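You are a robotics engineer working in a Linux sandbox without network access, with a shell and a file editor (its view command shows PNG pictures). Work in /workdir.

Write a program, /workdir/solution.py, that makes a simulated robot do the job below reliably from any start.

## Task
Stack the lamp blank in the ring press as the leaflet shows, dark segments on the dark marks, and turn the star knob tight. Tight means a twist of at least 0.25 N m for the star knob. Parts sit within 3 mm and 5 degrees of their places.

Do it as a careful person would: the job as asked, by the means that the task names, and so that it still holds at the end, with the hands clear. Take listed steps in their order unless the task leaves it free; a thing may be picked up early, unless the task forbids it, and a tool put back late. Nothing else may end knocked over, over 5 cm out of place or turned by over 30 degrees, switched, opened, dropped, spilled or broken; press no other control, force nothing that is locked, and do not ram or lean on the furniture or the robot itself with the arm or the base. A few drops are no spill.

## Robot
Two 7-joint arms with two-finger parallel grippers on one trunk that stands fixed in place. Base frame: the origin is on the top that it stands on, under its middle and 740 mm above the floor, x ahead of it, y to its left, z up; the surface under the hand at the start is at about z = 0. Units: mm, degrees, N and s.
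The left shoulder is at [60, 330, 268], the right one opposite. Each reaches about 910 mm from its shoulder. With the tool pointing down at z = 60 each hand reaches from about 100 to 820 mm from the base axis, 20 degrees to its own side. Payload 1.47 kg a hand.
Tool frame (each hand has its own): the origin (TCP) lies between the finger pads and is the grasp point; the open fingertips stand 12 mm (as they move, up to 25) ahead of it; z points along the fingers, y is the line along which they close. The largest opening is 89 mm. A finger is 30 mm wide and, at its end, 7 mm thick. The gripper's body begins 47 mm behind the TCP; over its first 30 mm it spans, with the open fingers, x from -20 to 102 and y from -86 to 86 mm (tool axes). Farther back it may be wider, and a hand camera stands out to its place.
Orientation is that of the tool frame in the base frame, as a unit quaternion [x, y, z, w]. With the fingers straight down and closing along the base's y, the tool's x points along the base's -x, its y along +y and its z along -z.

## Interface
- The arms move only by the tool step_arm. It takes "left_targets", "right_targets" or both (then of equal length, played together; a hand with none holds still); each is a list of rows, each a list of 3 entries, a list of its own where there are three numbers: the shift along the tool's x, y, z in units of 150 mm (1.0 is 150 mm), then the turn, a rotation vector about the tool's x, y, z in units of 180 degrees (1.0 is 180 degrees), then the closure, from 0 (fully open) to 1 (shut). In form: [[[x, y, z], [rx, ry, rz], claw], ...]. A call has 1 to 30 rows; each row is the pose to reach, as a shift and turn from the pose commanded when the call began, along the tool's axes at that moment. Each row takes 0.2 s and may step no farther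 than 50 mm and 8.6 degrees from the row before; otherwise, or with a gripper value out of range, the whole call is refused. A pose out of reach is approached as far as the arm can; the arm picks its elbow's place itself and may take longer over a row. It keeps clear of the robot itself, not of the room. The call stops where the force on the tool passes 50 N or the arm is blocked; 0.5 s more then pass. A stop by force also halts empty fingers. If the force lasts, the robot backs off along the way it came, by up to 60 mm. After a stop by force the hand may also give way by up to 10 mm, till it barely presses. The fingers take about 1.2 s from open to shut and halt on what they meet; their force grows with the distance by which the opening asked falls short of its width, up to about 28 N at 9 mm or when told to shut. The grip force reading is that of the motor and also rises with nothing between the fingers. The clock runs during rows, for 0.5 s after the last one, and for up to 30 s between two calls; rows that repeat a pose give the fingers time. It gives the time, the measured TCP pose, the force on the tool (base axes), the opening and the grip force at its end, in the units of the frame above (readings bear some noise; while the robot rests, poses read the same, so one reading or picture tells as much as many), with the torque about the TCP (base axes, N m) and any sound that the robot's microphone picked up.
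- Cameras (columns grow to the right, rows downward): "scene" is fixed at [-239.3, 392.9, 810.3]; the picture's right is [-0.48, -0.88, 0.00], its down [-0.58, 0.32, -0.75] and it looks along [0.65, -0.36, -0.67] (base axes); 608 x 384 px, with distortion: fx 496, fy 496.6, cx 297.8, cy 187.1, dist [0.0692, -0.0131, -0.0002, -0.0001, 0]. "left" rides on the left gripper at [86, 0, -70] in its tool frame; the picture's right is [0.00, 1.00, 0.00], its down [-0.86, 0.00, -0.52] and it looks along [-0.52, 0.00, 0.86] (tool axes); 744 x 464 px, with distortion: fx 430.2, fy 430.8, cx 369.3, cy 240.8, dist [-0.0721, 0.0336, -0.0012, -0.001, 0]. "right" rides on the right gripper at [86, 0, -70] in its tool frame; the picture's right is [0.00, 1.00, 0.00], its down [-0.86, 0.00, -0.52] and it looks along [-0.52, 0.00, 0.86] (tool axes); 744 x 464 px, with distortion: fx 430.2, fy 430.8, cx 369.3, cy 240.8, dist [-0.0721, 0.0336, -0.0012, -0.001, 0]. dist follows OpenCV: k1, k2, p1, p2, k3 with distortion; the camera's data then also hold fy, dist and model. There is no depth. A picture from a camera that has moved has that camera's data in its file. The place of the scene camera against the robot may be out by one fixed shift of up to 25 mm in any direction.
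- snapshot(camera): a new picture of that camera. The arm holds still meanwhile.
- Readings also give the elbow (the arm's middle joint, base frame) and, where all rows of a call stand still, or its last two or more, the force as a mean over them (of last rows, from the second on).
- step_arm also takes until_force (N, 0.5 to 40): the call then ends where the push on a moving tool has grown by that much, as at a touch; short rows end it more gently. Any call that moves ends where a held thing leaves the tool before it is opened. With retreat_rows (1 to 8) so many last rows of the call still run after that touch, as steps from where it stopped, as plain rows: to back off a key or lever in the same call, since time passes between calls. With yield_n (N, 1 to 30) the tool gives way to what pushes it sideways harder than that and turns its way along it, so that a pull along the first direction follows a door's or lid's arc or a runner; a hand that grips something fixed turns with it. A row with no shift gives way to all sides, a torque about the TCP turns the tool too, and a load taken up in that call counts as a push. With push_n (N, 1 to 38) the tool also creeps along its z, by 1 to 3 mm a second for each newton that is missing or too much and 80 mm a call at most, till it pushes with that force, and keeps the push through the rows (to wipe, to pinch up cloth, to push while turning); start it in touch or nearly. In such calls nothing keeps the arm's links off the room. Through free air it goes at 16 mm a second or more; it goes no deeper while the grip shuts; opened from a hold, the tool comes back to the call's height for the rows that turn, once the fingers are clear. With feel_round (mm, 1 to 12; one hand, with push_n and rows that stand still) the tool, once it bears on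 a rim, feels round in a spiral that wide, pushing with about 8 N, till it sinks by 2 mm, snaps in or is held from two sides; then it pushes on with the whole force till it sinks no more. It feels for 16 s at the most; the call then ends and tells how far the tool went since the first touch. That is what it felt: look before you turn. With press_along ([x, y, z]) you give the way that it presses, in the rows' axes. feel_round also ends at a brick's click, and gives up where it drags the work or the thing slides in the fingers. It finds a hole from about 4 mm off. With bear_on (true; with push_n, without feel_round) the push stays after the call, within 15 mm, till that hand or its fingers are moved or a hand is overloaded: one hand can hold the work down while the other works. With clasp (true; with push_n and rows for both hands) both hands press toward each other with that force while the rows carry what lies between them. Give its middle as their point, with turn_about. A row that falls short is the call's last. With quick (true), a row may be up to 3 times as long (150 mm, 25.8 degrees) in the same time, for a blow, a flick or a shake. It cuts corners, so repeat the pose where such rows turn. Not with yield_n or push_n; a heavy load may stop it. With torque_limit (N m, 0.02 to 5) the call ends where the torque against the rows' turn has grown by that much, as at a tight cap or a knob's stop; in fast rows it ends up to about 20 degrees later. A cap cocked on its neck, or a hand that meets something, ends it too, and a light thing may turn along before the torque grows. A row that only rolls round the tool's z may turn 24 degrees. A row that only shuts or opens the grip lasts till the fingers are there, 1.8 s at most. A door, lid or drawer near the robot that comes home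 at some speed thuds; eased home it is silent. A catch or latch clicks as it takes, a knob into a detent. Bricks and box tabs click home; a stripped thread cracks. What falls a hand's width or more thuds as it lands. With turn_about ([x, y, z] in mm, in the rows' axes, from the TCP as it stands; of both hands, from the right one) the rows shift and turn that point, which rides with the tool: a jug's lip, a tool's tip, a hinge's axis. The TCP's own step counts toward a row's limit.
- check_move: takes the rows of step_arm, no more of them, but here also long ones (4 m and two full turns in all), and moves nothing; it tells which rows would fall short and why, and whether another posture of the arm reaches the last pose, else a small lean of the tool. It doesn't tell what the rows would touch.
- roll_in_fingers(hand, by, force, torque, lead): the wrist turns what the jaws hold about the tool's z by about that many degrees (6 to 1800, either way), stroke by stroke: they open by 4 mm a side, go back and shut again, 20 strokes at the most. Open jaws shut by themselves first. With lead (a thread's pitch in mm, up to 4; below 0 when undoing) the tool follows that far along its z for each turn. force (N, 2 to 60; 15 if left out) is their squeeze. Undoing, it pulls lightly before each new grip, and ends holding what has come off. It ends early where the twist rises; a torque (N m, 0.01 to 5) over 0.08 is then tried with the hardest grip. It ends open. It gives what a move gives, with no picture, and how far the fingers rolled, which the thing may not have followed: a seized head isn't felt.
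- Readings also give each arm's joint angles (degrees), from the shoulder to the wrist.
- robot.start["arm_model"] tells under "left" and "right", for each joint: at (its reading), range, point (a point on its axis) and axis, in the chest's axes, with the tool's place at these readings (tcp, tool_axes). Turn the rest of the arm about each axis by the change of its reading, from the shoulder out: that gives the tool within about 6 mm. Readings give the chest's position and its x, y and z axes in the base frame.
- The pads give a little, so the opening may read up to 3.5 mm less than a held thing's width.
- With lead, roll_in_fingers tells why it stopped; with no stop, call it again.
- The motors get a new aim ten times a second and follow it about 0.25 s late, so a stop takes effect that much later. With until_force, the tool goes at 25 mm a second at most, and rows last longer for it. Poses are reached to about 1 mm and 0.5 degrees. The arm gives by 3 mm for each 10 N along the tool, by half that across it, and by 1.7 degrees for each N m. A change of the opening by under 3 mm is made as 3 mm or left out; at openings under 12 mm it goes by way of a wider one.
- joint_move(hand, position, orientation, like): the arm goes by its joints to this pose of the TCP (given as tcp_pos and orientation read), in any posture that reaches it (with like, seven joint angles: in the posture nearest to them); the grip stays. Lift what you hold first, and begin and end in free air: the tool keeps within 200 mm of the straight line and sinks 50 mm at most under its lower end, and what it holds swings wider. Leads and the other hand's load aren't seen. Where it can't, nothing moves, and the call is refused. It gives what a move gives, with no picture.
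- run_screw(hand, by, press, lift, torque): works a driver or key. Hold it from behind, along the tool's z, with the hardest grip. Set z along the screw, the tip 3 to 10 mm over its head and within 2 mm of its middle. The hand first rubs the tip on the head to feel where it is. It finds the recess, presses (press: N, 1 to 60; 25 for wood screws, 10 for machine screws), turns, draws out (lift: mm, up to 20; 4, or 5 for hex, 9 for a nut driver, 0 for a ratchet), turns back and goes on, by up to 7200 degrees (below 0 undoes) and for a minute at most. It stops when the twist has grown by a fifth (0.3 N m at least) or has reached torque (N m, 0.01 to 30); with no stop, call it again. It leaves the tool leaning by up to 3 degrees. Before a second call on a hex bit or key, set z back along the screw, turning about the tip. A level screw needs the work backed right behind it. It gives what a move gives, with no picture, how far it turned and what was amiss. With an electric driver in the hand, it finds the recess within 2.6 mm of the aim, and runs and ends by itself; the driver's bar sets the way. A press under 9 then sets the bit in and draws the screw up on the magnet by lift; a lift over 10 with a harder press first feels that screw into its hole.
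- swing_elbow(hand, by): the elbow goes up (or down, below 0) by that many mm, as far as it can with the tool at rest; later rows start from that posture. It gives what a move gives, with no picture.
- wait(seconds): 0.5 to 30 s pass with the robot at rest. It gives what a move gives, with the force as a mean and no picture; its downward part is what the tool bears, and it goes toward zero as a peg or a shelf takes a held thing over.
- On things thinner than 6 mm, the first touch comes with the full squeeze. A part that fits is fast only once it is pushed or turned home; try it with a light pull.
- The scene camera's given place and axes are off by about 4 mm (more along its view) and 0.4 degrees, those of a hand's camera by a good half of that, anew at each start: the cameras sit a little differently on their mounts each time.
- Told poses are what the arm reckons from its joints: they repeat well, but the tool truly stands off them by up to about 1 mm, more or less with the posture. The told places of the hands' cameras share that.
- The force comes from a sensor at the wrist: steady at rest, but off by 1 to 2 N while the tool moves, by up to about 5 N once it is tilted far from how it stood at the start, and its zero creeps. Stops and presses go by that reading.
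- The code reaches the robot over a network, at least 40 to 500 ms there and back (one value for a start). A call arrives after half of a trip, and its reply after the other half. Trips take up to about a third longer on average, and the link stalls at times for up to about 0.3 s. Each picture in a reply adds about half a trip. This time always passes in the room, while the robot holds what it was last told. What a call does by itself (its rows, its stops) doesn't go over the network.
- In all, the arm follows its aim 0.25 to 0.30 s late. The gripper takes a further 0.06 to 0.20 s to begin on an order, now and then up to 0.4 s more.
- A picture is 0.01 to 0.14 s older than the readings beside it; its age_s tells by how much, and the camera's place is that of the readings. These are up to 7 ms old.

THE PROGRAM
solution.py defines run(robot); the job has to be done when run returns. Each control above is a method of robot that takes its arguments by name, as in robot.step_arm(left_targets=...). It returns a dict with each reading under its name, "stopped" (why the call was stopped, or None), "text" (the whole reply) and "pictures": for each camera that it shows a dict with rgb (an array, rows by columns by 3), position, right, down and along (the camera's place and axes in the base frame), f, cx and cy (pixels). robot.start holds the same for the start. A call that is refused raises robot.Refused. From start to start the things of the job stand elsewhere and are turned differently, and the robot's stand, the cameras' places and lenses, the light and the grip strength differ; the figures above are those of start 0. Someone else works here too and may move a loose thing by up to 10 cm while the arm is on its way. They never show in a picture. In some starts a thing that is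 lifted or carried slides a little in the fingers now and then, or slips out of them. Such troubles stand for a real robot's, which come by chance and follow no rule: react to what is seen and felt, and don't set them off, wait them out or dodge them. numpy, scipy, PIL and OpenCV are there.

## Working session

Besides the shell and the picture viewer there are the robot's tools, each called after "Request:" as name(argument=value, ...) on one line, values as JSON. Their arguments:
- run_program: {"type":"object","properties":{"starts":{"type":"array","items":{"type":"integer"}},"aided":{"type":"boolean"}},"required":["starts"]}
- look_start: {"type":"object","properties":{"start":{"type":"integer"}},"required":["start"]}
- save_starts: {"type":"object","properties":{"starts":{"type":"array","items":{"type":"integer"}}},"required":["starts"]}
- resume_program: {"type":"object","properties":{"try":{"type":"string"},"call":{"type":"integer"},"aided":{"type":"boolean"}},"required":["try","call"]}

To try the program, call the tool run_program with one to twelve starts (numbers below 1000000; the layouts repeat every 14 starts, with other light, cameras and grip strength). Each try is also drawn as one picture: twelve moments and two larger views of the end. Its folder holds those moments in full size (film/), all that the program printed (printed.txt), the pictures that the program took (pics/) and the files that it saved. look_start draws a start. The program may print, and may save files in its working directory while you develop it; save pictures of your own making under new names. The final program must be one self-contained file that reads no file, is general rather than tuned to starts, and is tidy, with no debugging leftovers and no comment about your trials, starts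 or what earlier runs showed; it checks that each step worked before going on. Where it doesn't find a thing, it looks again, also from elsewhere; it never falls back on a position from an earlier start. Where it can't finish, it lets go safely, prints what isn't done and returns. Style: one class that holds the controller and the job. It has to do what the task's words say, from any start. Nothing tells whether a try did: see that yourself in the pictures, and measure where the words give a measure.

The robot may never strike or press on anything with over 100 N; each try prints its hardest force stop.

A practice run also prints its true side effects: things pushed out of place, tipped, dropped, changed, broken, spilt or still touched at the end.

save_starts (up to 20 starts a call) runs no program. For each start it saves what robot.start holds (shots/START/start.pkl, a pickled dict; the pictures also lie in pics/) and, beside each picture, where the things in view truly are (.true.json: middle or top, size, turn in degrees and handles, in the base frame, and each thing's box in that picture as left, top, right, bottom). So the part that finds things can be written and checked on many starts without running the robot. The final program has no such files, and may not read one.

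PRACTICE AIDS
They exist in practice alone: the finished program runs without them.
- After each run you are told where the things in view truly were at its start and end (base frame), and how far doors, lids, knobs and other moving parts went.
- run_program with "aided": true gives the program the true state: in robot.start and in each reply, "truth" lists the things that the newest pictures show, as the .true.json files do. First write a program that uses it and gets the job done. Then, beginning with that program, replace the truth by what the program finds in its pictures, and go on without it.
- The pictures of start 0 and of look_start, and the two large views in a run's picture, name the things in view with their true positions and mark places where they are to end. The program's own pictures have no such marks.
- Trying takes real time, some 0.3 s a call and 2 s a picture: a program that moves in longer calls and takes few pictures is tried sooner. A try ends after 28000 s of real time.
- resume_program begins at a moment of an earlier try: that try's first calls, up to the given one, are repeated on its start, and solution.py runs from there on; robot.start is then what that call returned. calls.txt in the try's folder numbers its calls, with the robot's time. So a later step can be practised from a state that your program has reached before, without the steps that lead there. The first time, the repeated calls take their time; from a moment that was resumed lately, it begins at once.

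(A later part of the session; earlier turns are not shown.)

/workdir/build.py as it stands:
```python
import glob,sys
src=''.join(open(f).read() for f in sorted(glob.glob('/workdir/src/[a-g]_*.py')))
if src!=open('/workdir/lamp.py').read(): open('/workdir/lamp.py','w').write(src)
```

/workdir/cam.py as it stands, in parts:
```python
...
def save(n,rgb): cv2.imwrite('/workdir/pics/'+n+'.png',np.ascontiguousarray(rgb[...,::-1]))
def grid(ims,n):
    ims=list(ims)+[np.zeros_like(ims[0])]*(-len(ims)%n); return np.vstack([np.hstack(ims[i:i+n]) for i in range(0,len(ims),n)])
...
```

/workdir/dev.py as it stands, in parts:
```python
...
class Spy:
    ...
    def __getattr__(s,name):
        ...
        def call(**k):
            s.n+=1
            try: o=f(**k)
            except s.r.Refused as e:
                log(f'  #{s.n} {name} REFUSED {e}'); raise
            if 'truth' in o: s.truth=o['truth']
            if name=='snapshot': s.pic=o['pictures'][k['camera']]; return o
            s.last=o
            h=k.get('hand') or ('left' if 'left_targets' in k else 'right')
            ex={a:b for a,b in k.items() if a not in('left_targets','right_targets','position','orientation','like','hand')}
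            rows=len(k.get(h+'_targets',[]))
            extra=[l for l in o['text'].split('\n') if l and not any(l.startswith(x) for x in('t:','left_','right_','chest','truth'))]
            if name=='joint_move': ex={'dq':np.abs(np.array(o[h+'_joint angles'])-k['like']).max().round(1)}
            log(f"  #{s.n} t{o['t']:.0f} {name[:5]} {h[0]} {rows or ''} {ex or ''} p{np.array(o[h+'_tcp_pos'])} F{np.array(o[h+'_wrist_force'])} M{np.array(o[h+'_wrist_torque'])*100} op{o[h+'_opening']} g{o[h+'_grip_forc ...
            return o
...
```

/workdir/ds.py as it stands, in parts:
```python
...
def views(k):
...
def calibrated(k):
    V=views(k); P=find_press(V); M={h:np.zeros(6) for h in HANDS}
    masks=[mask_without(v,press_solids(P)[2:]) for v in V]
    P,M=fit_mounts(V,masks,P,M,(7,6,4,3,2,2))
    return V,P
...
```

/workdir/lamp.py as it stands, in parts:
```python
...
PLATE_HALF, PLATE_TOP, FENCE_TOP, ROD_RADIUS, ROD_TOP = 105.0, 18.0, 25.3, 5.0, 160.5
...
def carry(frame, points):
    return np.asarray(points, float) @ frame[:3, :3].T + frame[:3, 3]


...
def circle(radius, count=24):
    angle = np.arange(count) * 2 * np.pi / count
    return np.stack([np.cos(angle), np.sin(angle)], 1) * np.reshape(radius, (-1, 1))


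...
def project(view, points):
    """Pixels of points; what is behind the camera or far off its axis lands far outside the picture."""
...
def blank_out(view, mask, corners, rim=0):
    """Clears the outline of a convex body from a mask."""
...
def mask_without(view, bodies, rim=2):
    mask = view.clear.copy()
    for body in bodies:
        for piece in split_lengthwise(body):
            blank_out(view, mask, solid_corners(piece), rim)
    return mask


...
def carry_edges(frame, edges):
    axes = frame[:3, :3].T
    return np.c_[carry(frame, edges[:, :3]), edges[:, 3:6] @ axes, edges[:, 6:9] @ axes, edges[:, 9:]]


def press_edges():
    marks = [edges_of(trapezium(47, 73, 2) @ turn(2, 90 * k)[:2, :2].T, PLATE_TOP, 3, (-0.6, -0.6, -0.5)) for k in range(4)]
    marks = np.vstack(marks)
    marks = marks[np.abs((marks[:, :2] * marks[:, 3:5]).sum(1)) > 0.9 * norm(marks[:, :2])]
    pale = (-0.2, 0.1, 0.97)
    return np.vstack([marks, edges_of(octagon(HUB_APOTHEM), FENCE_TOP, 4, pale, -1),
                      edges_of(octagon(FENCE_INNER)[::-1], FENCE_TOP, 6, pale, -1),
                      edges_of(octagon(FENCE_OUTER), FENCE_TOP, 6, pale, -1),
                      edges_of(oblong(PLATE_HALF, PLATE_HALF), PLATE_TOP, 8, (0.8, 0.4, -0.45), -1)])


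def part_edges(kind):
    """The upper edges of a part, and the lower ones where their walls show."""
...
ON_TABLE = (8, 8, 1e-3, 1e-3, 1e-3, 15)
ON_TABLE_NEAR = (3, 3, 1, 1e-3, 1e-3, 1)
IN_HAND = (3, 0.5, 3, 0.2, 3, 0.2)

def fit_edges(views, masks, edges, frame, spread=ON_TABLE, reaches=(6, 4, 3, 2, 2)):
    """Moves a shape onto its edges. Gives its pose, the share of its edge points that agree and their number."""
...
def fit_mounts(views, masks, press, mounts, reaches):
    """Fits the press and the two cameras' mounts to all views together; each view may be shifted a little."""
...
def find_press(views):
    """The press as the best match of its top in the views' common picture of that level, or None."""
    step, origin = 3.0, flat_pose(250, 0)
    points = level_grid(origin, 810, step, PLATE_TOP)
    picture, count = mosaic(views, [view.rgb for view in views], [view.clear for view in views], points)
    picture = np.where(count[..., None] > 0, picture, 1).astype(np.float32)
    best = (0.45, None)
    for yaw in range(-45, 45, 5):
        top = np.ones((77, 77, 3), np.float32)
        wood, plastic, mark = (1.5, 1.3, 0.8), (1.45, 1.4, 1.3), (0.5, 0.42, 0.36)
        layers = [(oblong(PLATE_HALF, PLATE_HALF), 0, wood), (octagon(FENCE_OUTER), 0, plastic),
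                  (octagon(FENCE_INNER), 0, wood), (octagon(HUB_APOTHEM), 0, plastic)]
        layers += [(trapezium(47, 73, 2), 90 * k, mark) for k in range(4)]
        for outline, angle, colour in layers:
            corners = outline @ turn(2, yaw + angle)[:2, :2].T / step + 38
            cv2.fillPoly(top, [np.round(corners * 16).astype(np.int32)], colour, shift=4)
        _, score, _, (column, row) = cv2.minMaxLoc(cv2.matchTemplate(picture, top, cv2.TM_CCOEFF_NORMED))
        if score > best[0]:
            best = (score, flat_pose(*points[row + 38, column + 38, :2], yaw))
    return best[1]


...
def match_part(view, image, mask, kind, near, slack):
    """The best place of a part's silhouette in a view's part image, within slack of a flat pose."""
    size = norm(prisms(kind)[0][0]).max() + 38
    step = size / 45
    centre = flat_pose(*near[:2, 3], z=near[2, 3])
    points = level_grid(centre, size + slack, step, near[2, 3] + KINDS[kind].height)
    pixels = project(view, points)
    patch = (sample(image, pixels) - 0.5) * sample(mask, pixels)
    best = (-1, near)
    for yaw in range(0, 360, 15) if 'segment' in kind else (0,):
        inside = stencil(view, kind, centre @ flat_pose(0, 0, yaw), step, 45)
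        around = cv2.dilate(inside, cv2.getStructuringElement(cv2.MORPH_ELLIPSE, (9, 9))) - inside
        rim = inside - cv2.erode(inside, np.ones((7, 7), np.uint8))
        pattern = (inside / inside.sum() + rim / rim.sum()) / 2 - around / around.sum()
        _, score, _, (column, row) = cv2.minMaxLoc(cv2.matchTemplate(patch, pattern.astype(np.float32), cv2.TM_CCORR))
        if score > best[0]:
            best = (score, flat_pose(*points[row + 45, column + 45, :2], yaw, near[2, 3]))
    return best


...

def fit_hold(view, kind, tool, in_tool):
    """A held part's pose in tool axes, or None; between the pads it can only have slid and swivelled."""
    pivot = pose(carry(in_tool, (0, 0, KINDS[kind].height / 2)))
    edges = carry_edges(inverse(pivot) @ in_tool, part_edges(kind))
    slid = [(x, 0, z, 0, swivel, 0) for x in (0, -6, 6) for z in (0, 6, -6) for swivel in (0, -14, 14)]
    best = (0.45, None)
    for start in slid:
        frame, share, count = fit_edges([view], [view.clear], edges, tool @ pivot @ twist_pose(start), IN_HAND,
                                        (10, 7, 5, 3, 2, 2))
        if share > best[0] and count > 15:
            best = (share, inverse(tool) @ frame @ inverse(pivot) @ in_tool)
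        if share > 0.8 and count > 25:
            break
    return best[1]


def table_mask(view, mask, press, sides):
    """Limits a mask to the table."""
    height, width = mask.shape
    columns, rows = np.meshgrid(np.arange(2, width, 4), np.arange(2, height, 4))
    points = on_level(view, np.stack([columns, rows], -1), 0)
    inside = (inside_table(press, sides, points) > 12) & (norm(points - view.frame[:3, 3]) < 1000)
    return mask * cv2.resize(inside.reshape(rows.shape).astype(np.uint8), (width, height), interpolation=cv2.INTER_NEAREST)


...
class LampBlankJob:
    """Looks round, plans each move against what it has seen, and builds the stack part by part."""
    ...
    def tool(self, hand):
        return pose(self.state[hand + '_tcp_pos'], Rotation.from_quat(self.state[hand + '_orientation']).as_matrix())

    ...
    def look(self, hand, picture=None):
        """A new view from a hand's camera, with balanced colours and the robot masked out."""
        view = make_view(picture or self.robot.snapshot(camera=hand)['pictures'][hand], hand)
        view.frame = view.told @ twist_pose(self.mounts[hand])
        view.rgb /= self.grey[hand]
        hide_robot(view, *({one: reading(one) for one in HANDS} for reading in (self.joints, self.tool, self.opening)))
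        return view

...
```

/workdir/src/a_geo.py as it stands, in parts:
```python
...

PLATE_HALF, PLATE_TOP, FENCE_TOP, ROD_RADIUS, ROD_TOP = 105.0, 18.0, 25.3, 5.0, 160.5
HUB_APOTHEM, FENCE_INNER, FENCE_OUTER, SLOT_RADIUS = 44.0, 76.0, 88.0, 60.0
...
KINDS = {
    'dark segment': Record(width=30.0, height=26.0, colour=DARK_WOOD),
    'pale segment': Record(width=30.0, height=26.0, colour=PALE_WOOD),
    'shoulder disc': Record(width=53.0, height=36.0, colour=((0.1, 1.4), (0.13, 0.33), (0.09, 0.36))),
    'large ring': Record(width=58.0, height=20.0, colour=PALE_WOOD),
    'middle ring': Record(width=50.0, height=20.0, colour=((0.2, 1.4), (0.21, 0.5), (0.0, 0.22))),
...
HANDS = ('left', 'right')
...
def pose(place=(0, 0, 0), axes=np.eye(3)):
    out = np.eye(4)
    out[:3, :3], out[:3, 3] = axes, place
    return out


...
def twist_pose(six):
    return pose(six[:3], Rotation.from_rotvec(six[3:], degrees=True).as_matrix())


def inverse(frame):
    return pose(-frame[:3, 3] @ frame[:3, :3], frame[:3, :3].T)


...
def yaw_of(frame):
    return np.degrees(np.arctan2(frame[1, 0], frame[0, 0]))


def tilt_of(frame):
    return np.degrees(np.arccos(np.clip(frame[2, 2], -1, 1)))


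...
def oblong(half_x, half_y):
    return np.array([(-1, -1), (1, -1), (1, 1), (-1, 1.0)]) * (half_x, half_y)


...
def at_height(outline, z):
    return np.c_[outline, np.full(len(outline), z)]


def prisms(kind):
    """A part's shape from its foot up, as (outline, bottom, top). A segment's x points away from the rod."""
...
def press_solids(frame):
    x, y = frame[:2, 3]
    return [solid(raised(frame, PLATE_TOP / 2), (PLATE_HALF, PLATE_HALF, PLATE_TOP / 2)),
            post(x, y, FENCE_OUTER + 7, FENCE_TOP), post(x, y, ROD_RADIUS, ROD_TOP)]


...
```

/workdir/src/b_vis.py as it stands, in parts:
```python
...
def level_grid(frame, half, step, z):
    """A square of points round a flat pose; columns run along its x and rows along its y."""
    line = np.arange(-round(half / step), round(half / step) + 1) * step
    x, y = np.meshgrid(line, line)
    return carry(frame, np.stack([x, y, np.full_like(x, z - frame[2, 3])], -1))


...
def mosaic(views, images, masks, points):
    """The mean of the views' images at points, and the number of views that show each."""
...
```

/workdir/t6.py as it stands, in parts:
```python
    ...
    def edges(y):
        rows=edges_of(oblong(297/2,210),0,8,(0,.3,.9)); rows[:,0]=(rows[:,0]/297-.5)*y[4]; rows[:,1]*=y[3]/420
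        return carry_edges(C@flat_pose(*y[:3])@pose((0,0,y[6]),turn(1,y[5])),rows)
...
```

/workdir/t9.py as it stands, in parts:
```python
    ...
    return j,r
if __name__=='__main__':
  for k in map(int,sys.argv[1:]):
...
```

```bash
cd /workdir && cat runs/009_start6/log.txt; cat > lk.py <<'E'
import pickle,glob,sys,os,numpy as np,cv2
import build
from lamp import *
from cam import save,grid
np.set_printoptions(precision=2,suppress=True,linewidth=180)
class R0:
    start={}
def rundir(r): return r if '/' in str(r) else glob.glob(f'/workdir/runs/{r}*')[0]
def load(run,n):
    d=pickle.load(open(f'{rundir(run)}/looks/{int(n):03d}.pkl','rb')); j=LampBlankJob(R0); vars(j).update(d['job']); j.state=d['state']
    pic=dict(d['pic'],rgb=cv2.imread(f'{rundir(run)}/looks/{int(n):03d}.png')[...,::-1].copy()); v=j.look(d['hand'],pic); v.raw=pic['rgb']; v.caller=d['caller']; j.truth=d['truth']
    return j,v
def dots(im,v,frame,edges,col):
    for u in project(v,carry(frame,edges[:,:3])): cv2.circle(im,tuple(np.round(u*4).astype(int)),4,col,-1,cv2.LINE_AA,2)
def overlay(j,v,gain=1.0):
    im=np.clip(v.raw*gain,0,255).astype(np.uint8)
    cv2.drawContours(im,cv2.findContours(v.clear,cv2.RETR_LIST,cv2.CHAIN_APPROX_NONE)[0],-1,(0,255,0),1)
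    if j.press is not None: dots(im,v,j.press,press_edges(),(0,255,255))
    for p in j.loose+j.stack: dots(im,v,p.frame,part_edges(p.kind),(255,0,255))
    if j.held: dots(im,v,j.tool(j.held.hand)@j.held.frame,part_edges(j.held.kind),(255,255,0))
    return im
if __name__=='__main__':
    ims=[]
    for n in sys.argv[2:]:
        run,n=n.split(':') if ':' in n else (sys.argv[1],n)
        j,v=load(run,n); im=overlay(j,v); cv2.putText(im,f'{n} {v.caller}',(5,20),0,.6,(255,255,0),2); ims.append(im)
    save('a',grid(ims,2) if len(ims)>1 else ims[0])
E
```

```text
  #1 look left by look_round
  #2 t3 joint l  {'dq': np.float64(6.3)} p[ 68.5 729.8 433.2] F[-0.1  0.  -0.4] M[ 0. -2.  0.] op89.0 g0.1  
  #3 look left by look_round
  #4 t6 joint l  {'dq': np.float64(6.5)} p[ 69.2 730.3 433.2] F[-0.3  0.3  0. ] M[-5. -4. -1.] op89.0 g0.1  
  #5 look left by look_round
  #6 t9 joint l  {'dq': np.float64(4.4)} p[ 68.4 730.  433. ] F[ 0.1  0.  -0.1] M[ 0.  2. -1.] op89.0 g0.1  
  #7 look left by look_round
  #8 look right by look_round
  #9 t13 joint r  {'dq': np.float64(2.6)} p[385.9  67.  349.3] F[-0.1  0.   0.2] M[ 1. -2.  0.] op89.0 g0.1  
  #10 look right by look_round
  #11 t17 joint r  {'dq': np.float64(5.4)} p[385.8  67.4 349.2] F[ 0.1 -0.1  0.2] M[ 2.  1. -1.] op89.0 g0.1  
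  #12 look right by look_round
  #13 t20 joint r  {'dq': np.float64(0.2)} p[386.1  67.2 348.9] F[ 0.  -0.1  0.2] M[2. 0. 0.] op89.0 g0.1  
  #14 look right by look_round
  new dark segment(510.3,218.1,-0.0 y100.4 t0.0) true [509.0, 218.0, 13.0] yaw101 tilt0
  new shoulder disc(435.2,499.6,-0.0 y-0.4 t0.0) true [435.0, 499.0, 18.0] yaw86 tilt0
  new dark segment(277.4,651.4,0.0 y79.2 t0.0) true [277.0, 650.0, 13.0] yaw78 tilt0
  new dark segment(224.5,388.0,-0.0 y-87.8 t0.0) true [224.0, 387.0, 13.0] yaw-88 tilt0
  new dark segment(107.9,627.2,0.0 y-102.1 t0.0) true [108.0, 626.0, 13.0] yaw-102 tilt0
  new star knob(55.4,511.0,-0.0 y10.6 t0.0) true: none
  new middle ring(513.3,60.1,0.0 y-0.0 t0.0) true [512.0, 61.0, 10.0] yaw-42 tilt0
  new pale segment(479.7,-158.7,-0.0 y42.2 t0.0) true [479.0, -157.0, 13.0] yaw43 tilt0
  new pale segment(463.3,145.4,-0.0 y-104.2 t0.0) true [462.0, 146.0, 13.0] yaw-104 tilt0
  new large ring(379.3,-38.1,0.0 y-0.2 t0.0) true [379.0, -37.0, 10.0] yaw-97 tilt0
  new small ring(217.1,-136.2,-0.0 y0.0 t0.0) true [217.0, -135.0, 10.0] yaw17 tilt0
  new pale segment(220.2,16.6,0.0 y-55.9 t0.0) true [220.0, 17.0, 13.0] yaw-56 tilt0
  new washer(307.4,-167.1,-0.0 y0.0 t0.0) true [307.0, -166.0, 5.0] yaw79 tilt0
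  new pale segment(168.7,-218.7,-0.0 y28.3 t0.0) true [169.0, -217.0, 13.0] yaw28 tilt0
=== state 14 stack 0 loose 14 unseen 380
 plan_transfer[[dark segment(510.3,218.1,-0.0 y100.4 t0.0) dark segment(277.4,651.4,0.0 y79.2 t0.0) dark segment(224.5,388.0,-0.0 y-87.8 t0.0) dark segment(107.9,627.2,0.0 y-102.1 t0.0)]] -> plan[right dark segment(510.3,218.1,-0.0 y100.4 t0.0) lean36 w30.0 play18 c51 spotNone]
pick(plan[right dark segment(510.3,218.1,-0.0 y100.4 t0.0) lean36 w30.0 play18 c51 spotNone]) real25
  #15 t29 step_ r 1  p[385.3  66.7 348.9] F[ 0.3 -0.1  0.1] M[2. 5. 0.] op48.0 g0.1  right joints allow a turn about the tool's z of: [30.0, -320.0]
  #16 t30 joint r  {'dq': np.float64(1.8)} p[498.2 125.5 234.7] F[ 0.3  0.4 -0.1] M[-6.  3. -2.] op48.0 g0.1  
  #17 t32 joint r  {'dq': np.float64(1.9)} p[502.7 216.8 101.3] F[0.2 0.1 0.1] M[-1.  3.  0.] op48.0 g0.0  
  #18 look right by pick
  upd dark segment(509.3,217.6,-0.0 y100.9 t0.0) by 1.1 true [509.0, 218.0, 13.0] yaw101 tilt0
  upd middle ring(511.6,58.8,0.0 y-0.0 t0.0) by 2.2 true [512.0, 61.0, 10.0] yaw-42 tilt0
  #19 t34 step_ r 1  p[502.4 216.3  80. ] F[ 0.2 -0.4 -0.1] M[4. 2. 4.] op48.0 g0.0  right joints allow a turn about the tool's z of: [150.0, -270.0]
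  #20 t37 step_ r 11 {'until_force': 6} p[502.2 216.8  38.8] F[ 0.5  0.  -0.1] M[0. 4. 1.] op48.0 g0.1  right joints allow a turn about the tool's z of: [150.0, -270.0]
  #21 t39 step_ r 1  p[502.3 216.7  38.8] F[0.5 0.1 0.1] M[-2.  5.  1.] op30.1 g27.9  right joints allow a turn about the tool's z of: [150.0, -270.0]
  #22 t40 step_ r 5  p[502.2 216.3 101.3] F[ 0.1  0.2 -0.5] M[-2. -1. -2.] op30.1 g27.4  right joints allow a turn about the tool's z of: [150.0, -260.0]
  #23 look right by check_hold
 fit_hold change [-0.1 -0.3  0.7 -0.   0.8 -0. ] world (509.3,218.0,61.9 y100.9 t0.7) true [509.0, 218.0, 75.0] yaw101 tilt0
 pick -> True [12s]
put(None) real37
  #24 t44 joint r  {'dq': np.float64(1.0)} p[427.1 117.   98.5] F[-0.3 -0.3 -0.6] M[ 3. -5.  0.] op30.1 g27.6  
  #25 t48 joint r  {'dq': np.float64(2.9)} p[302.4 105.2 137.7] F[-0.1 -0.2 -0.2] M[ 3. -2. -3.] op30.1 g27.9  
  #26 t49 step_ r 3  p[302.3 150.9  89.1] F[-0.3  0.   0.1] M[ 0. -6. -1.] op30.1 g28.1  right joints allow a turn about the tool's z of: [330.0, -80.0]
  #27 look right by check_hold
 fit_hold change [ -3.9  -1.1  -3.6  -0.  -12.    0. ] world (300.8,149.4,50.3 y-90.0 t12.1) true [295.0, 151.0, 63.0] yaw-90 tilt1
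 press_in[view] -> (296.5,209.7,0.6 y-0.2 t0.0)
  #28 t51 step_ r 2  p[305.7 150.9  88.9] F[-0.1 -0.4  0.1] M[ 4. -5. -5.] op30.1 g28.3  right joints allow a turn about the tool's z of: [330.0, -80.0]
  #29 t53 step_ r 5 {'until_force': 8.0} p[306.2 150.9  67.3] F[ 0.4 -0.1  0.2] M[ 1.  0. -1.] op30.1 g28.1  right joints allow a turn about the tool's z of: [330.0, -80.0]
  #30 t55 step_ r 12 {'until_force': 4.0} p[306.1 150.6  62.8] F[ 0.  -0.6 -0.1] M[ 2. -4. -4.] op30.1 g27.7 STOP stopped in row 6 (right hand): the force on the tool changed by as much as was asked; the commanded pose now lies on the row's line, as far along as the tool got right joints allow a turn about the tool's z of: [330.0, -80.0] | stopped in row 6 (right hand): the force on the tool changed by as much as was asked; the commanded pose now lies on the row's line, as far along as the tool got
 touch_down[right (305.9,151.1,56.3 y179.7 t132.9)] -> 6.54
END stack 0 real 48s
```

```bash
cd /workdir && python3 lk.py 009 18 23 27
```

```text
(no output)
```

View /workdir/pics/a.png

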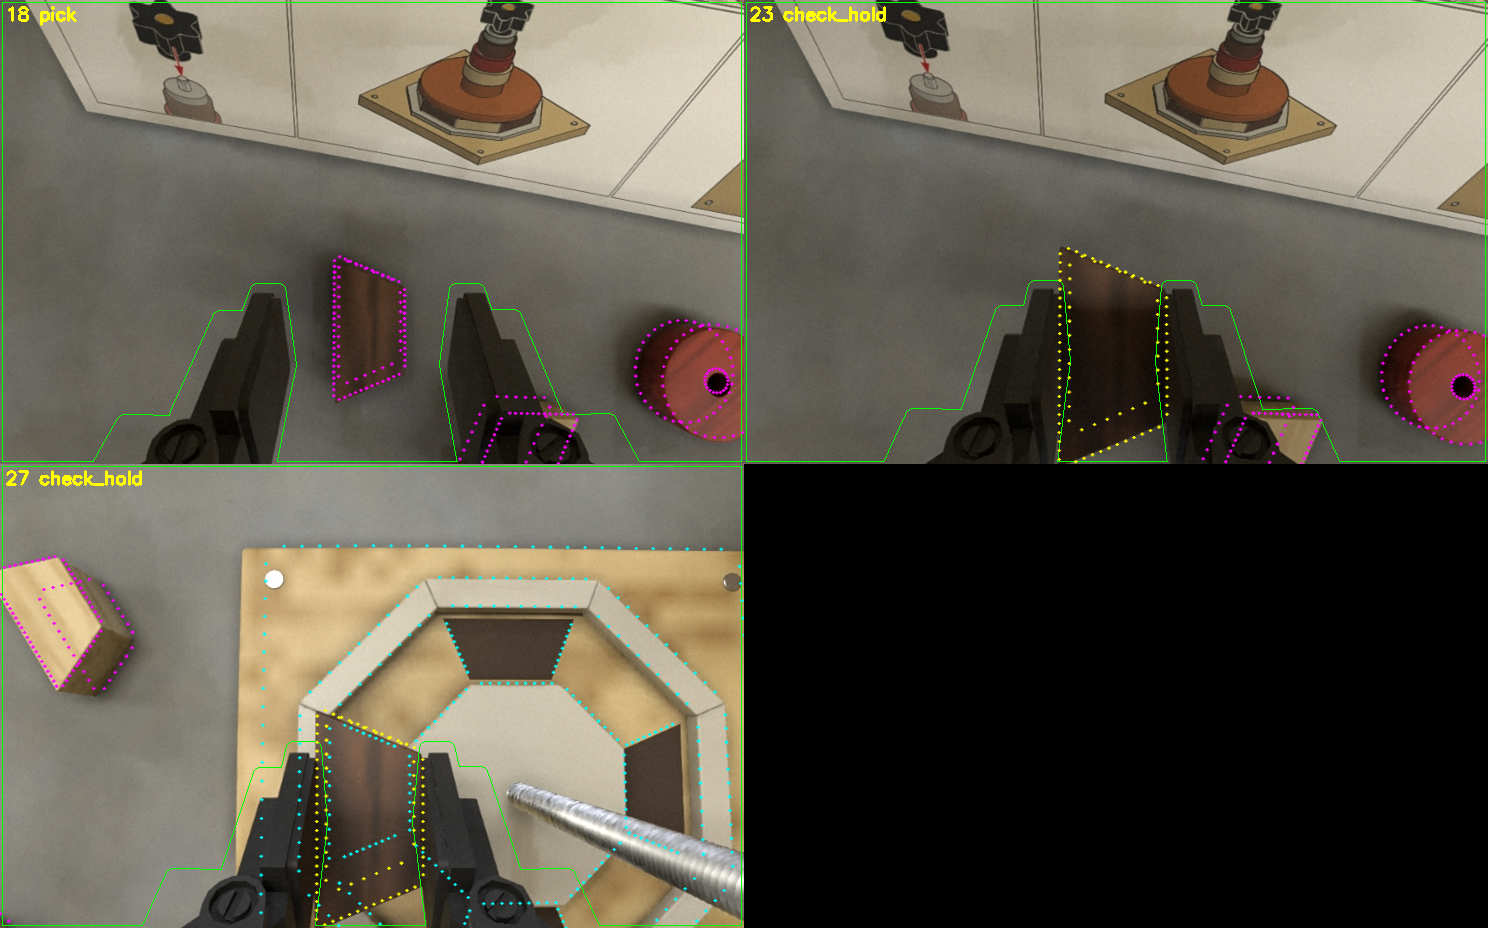

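```bash
cd /workdir && python3 - <<'E'
from lk import *
ims=[]
for n in (18,23,27):
    j,v=load('009',n); im=(np.clip(v.raw/255.*1.6,0,1)**0.6*255).astype(np.uint8)
    ims.append(cv2.resize(im[230:,260:500],None,fx=2.4,fy=2.4,interpolation=cv2.INTER_CUBIC))
    print(j.mounts)
save('a',np.hstack(ims))
from ds import calibrated
ims=[]
for k in (0,6,1,2,4,8):
    V,P=calibrated(k); pts=level_grid(P,135,1,PLATE_TOP); im,c=mosaic(V,[v.rgb for v in V],[v.clear for v in V],pts)
    im=np.clip(im*120,0,255).astype(np.uint8); cv2.rectangle(im,(30,30),(240,240),(0,255,255),1); ims.append(im)
save('b',np.hstack(ims))
E
```

```text
{'left': array([-0.13,  0.08, -0.15, -0.06, -0.07,  0.02]), 'right': array([ 0.2 , -0.27, -1.39,  0.1 , -0.08, -0.03])}
{'left': array([-0.13,  0.08, -0.15, -0.06, -0.07,  0.02]), 'right': array([ 0.2 , -0.27, -1.39,  0.1 , -0.08, -0.03])}
{'left': array([-0.13,  0.08, -0.15, -0.06, -0.07,  0.02]), 'right': array([ 0.2 , -0.27, -1.39,  0.1 , -0.08, -0.03])}
```

View /workdir/pics/a.png

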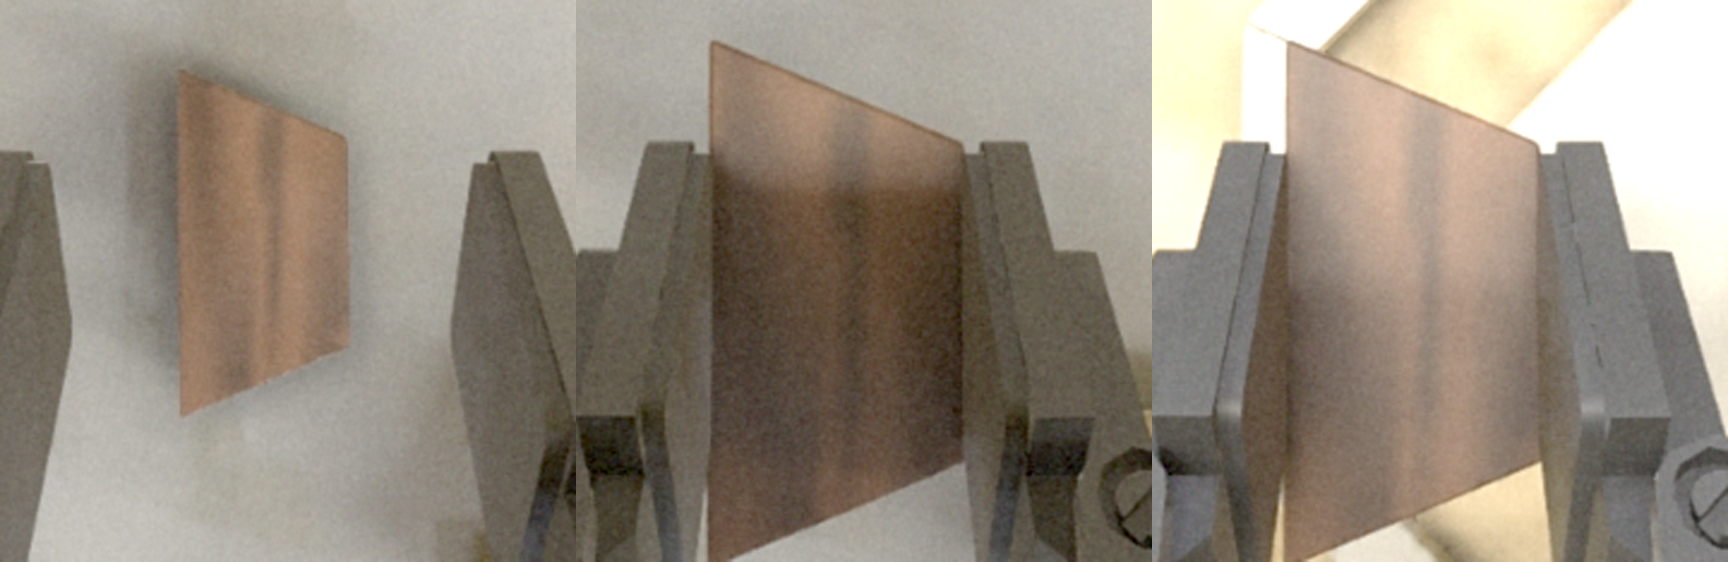

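View /workdir/pics/b.png

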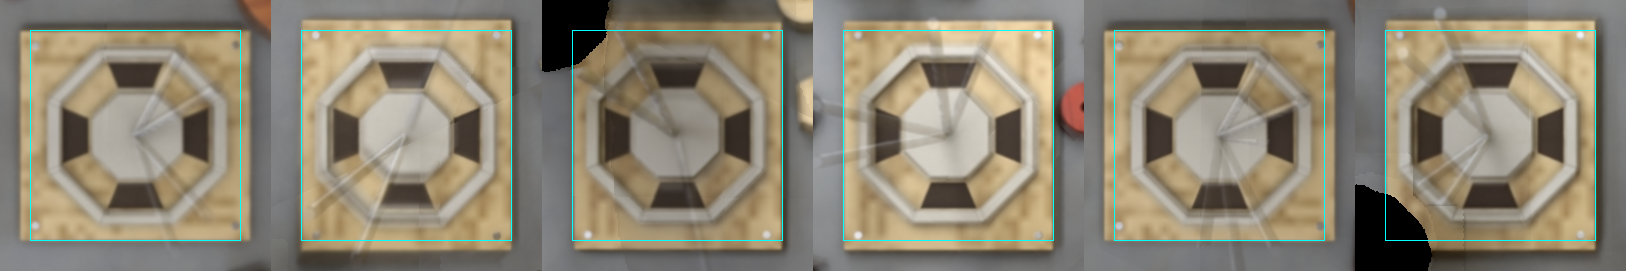

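```bash
cd /workdir && python3 - <<'E'
import re
def sub(p,a,b,n=1):
    s=open(p).read(); assert a in s,(p,a); open(p,'w').write(s.replace(a,b) if n==0 else s.replace(a,b,n))
sub('src/a_geo.py',"PLATE_HALF, PLATE_TOP, FENCE_TOP, ROD_RADIUS, ROD_TOP = 105.0,","PLATE_HALF, PLATE_TOP, FENCE_TOP, ROD_RADIUS, ROD_TOP = (115.0, 105.0),")
sub('src/a_geo.py',"(PLATE_HALF, PLATE_HALF, PLATE_TOP / 2)","(*PLATE_HALF, PLATE_TOP / 2)")
sub('src/c_fit.py',"oblong(PLATE_HALF, PLATE_HALF)","oblong(*PLATE_HALF)",0)
sub('src/c_fit.py',"for yaw in range(-45, 45, 5):\n        top = np.ones((77, 77, 3), np.float32)","for yaw in range(-90, 90, 5):\n        top = np.ones((91, 91, 3), np.float32)")
sub('src/c_fit.py',"/ step + 38","/ step + 45")
sub('src/c_fit.py',"points[row + 38, column + 38, :2]","points[row + 45, column + 45, :2]")
sub('src/c_fit.py',"IN_HAND = (3, 0.5, 3, 0.2, 3, 0.2)","HELD_FAST, HELD_LOOSELY = (1, 0.7, 1, 0.02, 0.1, 0.02), (3, 0.7, 3, 0.02, 3, 0.02)")
s=open('src/d_find.py').read()
i=s.index('def fit_hold'); k=s.index('def table_mask')
s=s[:i]+'''def fit_hold(view, kind, tool, in_tool):
    """A held part's pose in tool axes, or None; between the pads it can only have slid and swivelled."""
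    pivot = pose(carry(in_tool, (0, 0, KINDS[kind].height / 2)))
    edges = carry_edges(inverse(pivot) @ in_tool, part_edges(kind))
    outline, _, top = prisms(kind)[-1]
    hidden = np.ones_like(view.clear)
    blank_out(view, hidden, carry(tool @ in_tool, at_height(outline, top)), 16)
    mask = view.clear | (1 - hidden)
    best, share, _ = fit_edges([view], [mask], edges, tool @ pivot, HELD_FAST, (6, 4, 3, 2, 2))
    if share < 0.72:
        starts = [(x, 0, z, 0, swivel, 0) for x in (0, -6, 6) for z in (0, 6, -6) for swivel in (0, -12, 12)]
        fits = [fit_edges([view], [mask], edges, tool @ pivot @ twist_pose(start), HELD_LOOSELY, (12, 9, 6, 4, 3, 2, 2))
                for start in starts]
        best, share = max([(best, share)] + [(frame, its - 0.12) for frame, its, count in fits if count > 25],
                          key=lambda fit: fit[1])
    return inverse(tool) @ best @ inverse(pivot) @ in_tool if share > 0.35 else None


'''+s[k:]
open('src/d_find.py','w').write(s)
sub('dev.py',"'right_','chest','truth'))]","'right_','chest','truth','right joints','left joints','stopped in'))]")
sub('dev.py',"('STOP '+str(o['stopped']))","('STOP '+str(o['stopped']).split(';')[0])")
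sub('dev.py',"ex={'dq':np.abs(np.array(o[h+'_joint angles'])-k['like']).max().round(1)}","ex='dq%.0f'%np.abs(np.array(o[h+'_joint angles'])-k['like']).max()")
E
cat > ed.py <<'E'
def sub(p,a,b,n=1):
    p='/workdir/'+(p if '.' in p else __import__('glob').glob(f'/workdir/src/{p}_*.py')[0][9:])
    s=open(p).read(); assert a in s,(p,a); open(p,'w').write(s.replace(a,b) if n==0 else s.replace(a,b,n))
def cut(p,a,b,new):
    """replace from marker a up to (not including) marker b"""
    p='/workdir/'+(p if '.' in p else __import__('glob').glob(f'/workdir/src/{p}_*.py')[0][9:])
    s=open(p).read(); i=s.index(a); k=s.index(b,i+1) if b else len(s); open(p,'w').write(s[:i]+new+s[k:])
E
rm -f /tmp/world*.pkl; python3 - <<'E'
from lk import *
from ds import calibrated,views
for k in range(14):
    V=views(k); P0=find_press(V); M={h:np.zeros(6) for h in HANDS}
    P,M=fit_mounts(V,[mask_without(v,press_solids(P0)[2:]) for v in V],P0,M,(7,6,4,3,2,2))
    print(k,P[:2,3],round(yaw_of(P),1),M['left'],M['right'],fit_edges(V,[v.clear for v in V],press_edges(),P,ON_TABLE,(3,))[1:])
import lamp
f=lamp.fit_edges
def g(*a):
    r=f(*a); print(r[1:],end=' '); return r
lamp.fit_edges=g
for n in (23,27):
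    j,v=load('009',n); T=j.tool('right'); F=fit_hold(v,j.held.kind,T,j.held.frame); print((T@F)[:3,3],tilt_of(T@F),F[:3,3]-j.held.frame[:3,3])
E
```

```text
0 [461.31  54.28] -0.1 [ 0.47 -0.72 -0.13  0.2   0.12  0.04] [-0.18  0.11 -0.43 -0.13 -0.1   0.32] (0.9696969696969697, 1376)
1 [ 195.79 -188.57] -90.0 [-0.72  1.27 -4.52 -0.32 -0.2  -0.1 ] [ 0.26  0.11 -0.25 -0.17  0.09 -0.11] (0.8632183908045977, 751)
2 [216.14  81.93] 44.7 [ 0.4   0.26 -4.73 -0.04  0.13  0.21] [ 0.11 -0.39 -3.7  -0.02 -0.04  0.19] (0.9659606656580938, 1277)
3 [410.22  55.6 ] 0.1 [ 1.86  0.13  1.98 -0.17  0.32  0.18] [ 0.46 -0.34 -1.01  0.14  0.15 -0.16] (0.8314059646987219, 1366)
4 [460.53  55.05] 0.1 [ 0.06  0.36 -0.65 -0.08  0.1  -0.07] [1.61 0.46 2.09 0.   0.4  0.28] (0.9747381392483057, 1582)
5 [409.8   55.13] -0.1 [-0.09  0.26 -3.71  0.03  0.02 -0.01] [-0.67  0.37 -2.06  0.04 -0.13  0.03] (0.9714104193138501, 1529)
6 [295.48 210.11] -90.0 [-0.19  0.1  -0.14 -0.06 -0.08  0.02] [ 0.45 -0.37 -1.55  0.08 -0.1  -0.06] (0.9698492462311558, 965)
7 [439.29 -56.34] 0.1 [-0.27  0.67 -3.79  0.04 -0.14 -0.06] [-0.31  0.18 -4.45 -0.17  0.   -0.07] (0.9308252427184466, 1534)
8 [194.55 209.11] -89.8 [ 0.15  0.21 -1.7  -0.09  0.21 -0.19] [ 0.49  0.67 -1.66 -0.27  0.06 -0.27] (0.9691588785046729, 1037)
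9 [459.99  55.02] 0.4 [ 0.96  1.3  -0.28 -0.34  0.4  -0.07] [-1.2   0.1  -0.2   0.04 -0.06 -0.31] (0.9809187279151943, 1388)
10 [459.79  54.29] 0.1 [ 0.33  0.53 -3.38 -0.06  0.23 -0.15] [-0.35 -0.07 -2.36  0.   -0.08 -0.19] (0.9638888888888889, 1388)
11 [459.73  54.93] -0.5 [-0.67  0.3  -2.06 -0.03 -0.25  0.35] [-0.13  0.51 -4.79 -0.03 -0.18  0.46] (0.9698630136986301, 1416)
12 [440.57 -55.22] -0.3 [ 0.04 -0.01 -0.87 -0.04 -0.14  0.39] [-0.83  1.01 -2.18 -0.28 -0.15  0.12] (0.9709837225760792, 1372)
13 [459.31  56.  ] -0.1 [ 0.64  0.11 -2.86 -0.04  0.29 -0.22] [ 0.22 -0.39 -2.31  0.07  0.25 -0.39] (0.9739463601532568, 1271)
(0.7540983606557377, 46) [508.89 217.93  61.47] 0.10849198355919593 [-0.67 -0.27  0.78]
(0.7213114754098361, 44) [296.29 150.03  49.99] 0.1638302778831212 [-0.35 -0.45 -0.74]
```

```bash
cd /workdir && python3 - <<'E'
from ed import *
sub('d',"if share < 0.72:","if share < 0.58:")
E
python3 build.py; echo '{}' > conf.json
```

```text
(no output)
```

Request:
run_program(starts=[6,12], aided=true)

```text
start 6: the program ran to its end; ended at 382 s after 224 calls; force stops 0; side effects: lamp segment5 is still touched; picture: runs/010_start6/film.png
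truly, at the start (base frame, mm): dark segment middle [277.0, 650.0, 13.0], turned 168.0 degrees; pale segment middle [479.0, -157.0, 13.0], turned 133.0 degrees; dark segment middle [509.0, 218.0, 13.0], turned -169.0 degrees; pale segment middle [220.0, 17.0, 13.0], turned 34.0 degrees; dark segment middle [224.0, 387.0, 13.0], turned 2.0 degrees; pale segment middle [169.0, -217.0, 13.0], turned 118.0 degrees; dark segment middle [108.0, 626.0, 13.0], turned -12.0 degrees; pale segment middle [462.0, 146.0, 13.0], turned -14.0 degrees; shoulder disc middle [435.0, 499.0, 18.0], turned 86.0 degrees; large neck ring middle [379.0, -37.0, 10.0], turned -97.0 degrees; middle neck ring middle [512.0, 61.0, 10.0], turned -42.0 degrees; small neck ring middle [217.0, -135.0, 10.0], turned 17.0 degrees; thick washer middle [307.0, -166.0, 5.0], turned 79.0 degrees; star knob middle [55.0, 510.0, 15.0], turned -169.0 degrees; leaflet middle [682.0, 167.0, 133.0], turned -90.0 degrees
truly, at the end (base frame, mm): dark segment middle [356.0, 211.0, 31.0], turned 90.0 degrees; pale segment middle [337.0, 253.0, 31.0], turned 134.0 degrees; dark segment middle [296.0, 151.0, 31.0], turned 0.0 degrees; pale segment middle [252.0, 168.0, 31.0], turned -45.0 degrees; dark segment middle [294.0, 269.0, 31.0], turned 180.0 degrees; pale segment middle [248.0, 253.0, 54.0], turned -135.0 degrees; dark segment middle [235.0, 210.0, 31.0], turned -90.0 degrees; pale segment middle [338.0, 168.0, 31.0], turned 45.0 degrees; shoulder disc middle [435.0, 499.0, 18.0], turned 86.0 degrees; large neck ring middle [379.0, -37.0, 10.0], turned -97.0 degrees; middle neck ring middle [512.0, 61.0, 10.0], turned -42.0 degrees; thick washer middle [307.0, -166.0, 5.0], turned 79.0 degrees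; star knob middle [55.0, 510.0, 15.0], turned -169.0 degrees; scrap tray middle [285.0, -805.0, 18.0], turned -90.0 degrees; leaflet middle [682.0, 167.0, 133.0], turned -90.0 degrees
Not done: not seated.
stack 7 calls 224

start 12: the program ran to its end; ended at 286 s after 203 calls; force stops 0; side effects: lamp shoulder is still touched; picture: runs/010_start12/film.png
truly, at the start (base frame, mm): dark segment middle [406.0, -228.0, 13.0], turned 120.0 degrees; pale segment middle [606.0, -12.0, 13.0], turned -95.0 degrees; dark segment middle [158.0, -143.0, 13.0], turned 60.0 degrees; pale segment middle [486.0, 147.0, 13.0], turned 44.0 degrees; dark segment middle [260.0, -81.0, 13.0], turned 113.0 degrees; pale segment middle [594.0, 85.0, 13.0], turned -46.0 degrees; dark segment middle [75.0, -100.0, 13.0], turned 179.0 degrees; pale segment middle [802.0, -96.0, 13.0], turned 170.0 degrees; shoulder disc middle [205.0, 119.0, 18.0], turned 17.0 degrees; large neck ring middle [681.0, 28.0, 10.0], turned 106.0 degrees; middle neck ring middle [385.0, 149.0, 10.0], turned -69.0 degrees; small neck ring middle [637.0, -122.0, 10.0], turned -164.0 degrees; thick washer middle [589.0, 172.0, 5.0], turned -96.0 degrees; star knob middle [249.0, -227.0, 15.0], turned -160.0 degrees; leaflet middle [566.0, 322.0, 133.0], turned 5.0 degrees
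truly, at the end (base frame, mm): dark segment middle [500.0, -56.0, 31.0], turned 90.0 degrees; pale segment middle [398.0, -98.0, 31.0], turned -45.0 degrees; dark segment middle [440.0, -115.0, 31.0], turned 0.0 degrees; pale segment middle [482.0, -98.0, 31.0], turned 45.0 degrees; dark segment middle [440.0, 5.0, 31.0], turned 180.0 degrees; pale segment middle [397.0, -12.0, 31.0], turned -135.0 degrees; dark segment middle [380.0, -54.0, 31.0], turned -90.0 degrees; pale segment middle [483.0, -13.0, 31.0], turned 135.0 degrees; shoulder disc middle [441.0, -55.0, 178.0], turned -21.0 degrees; large neck ring middle [681.0, 28.0, 10.0], turned 106.0 degrees; middle neck ring middle [385.0, 149.0, 10.0], turned -69.0 degrees; small neck ring middle [637.0, -122.0, 10.0], turned -164.0 degrees; thick washer middle [589.0, 172.0, 5.0], turned -96.0 degrees; star knob middle [249.0, -227.0, 15.0], turned -160.0 degrees; leaflet middle [566.0, 322.0, 133.0], turned 5.0 degrees
Not done: not seated.
stack 8 calls 203
```

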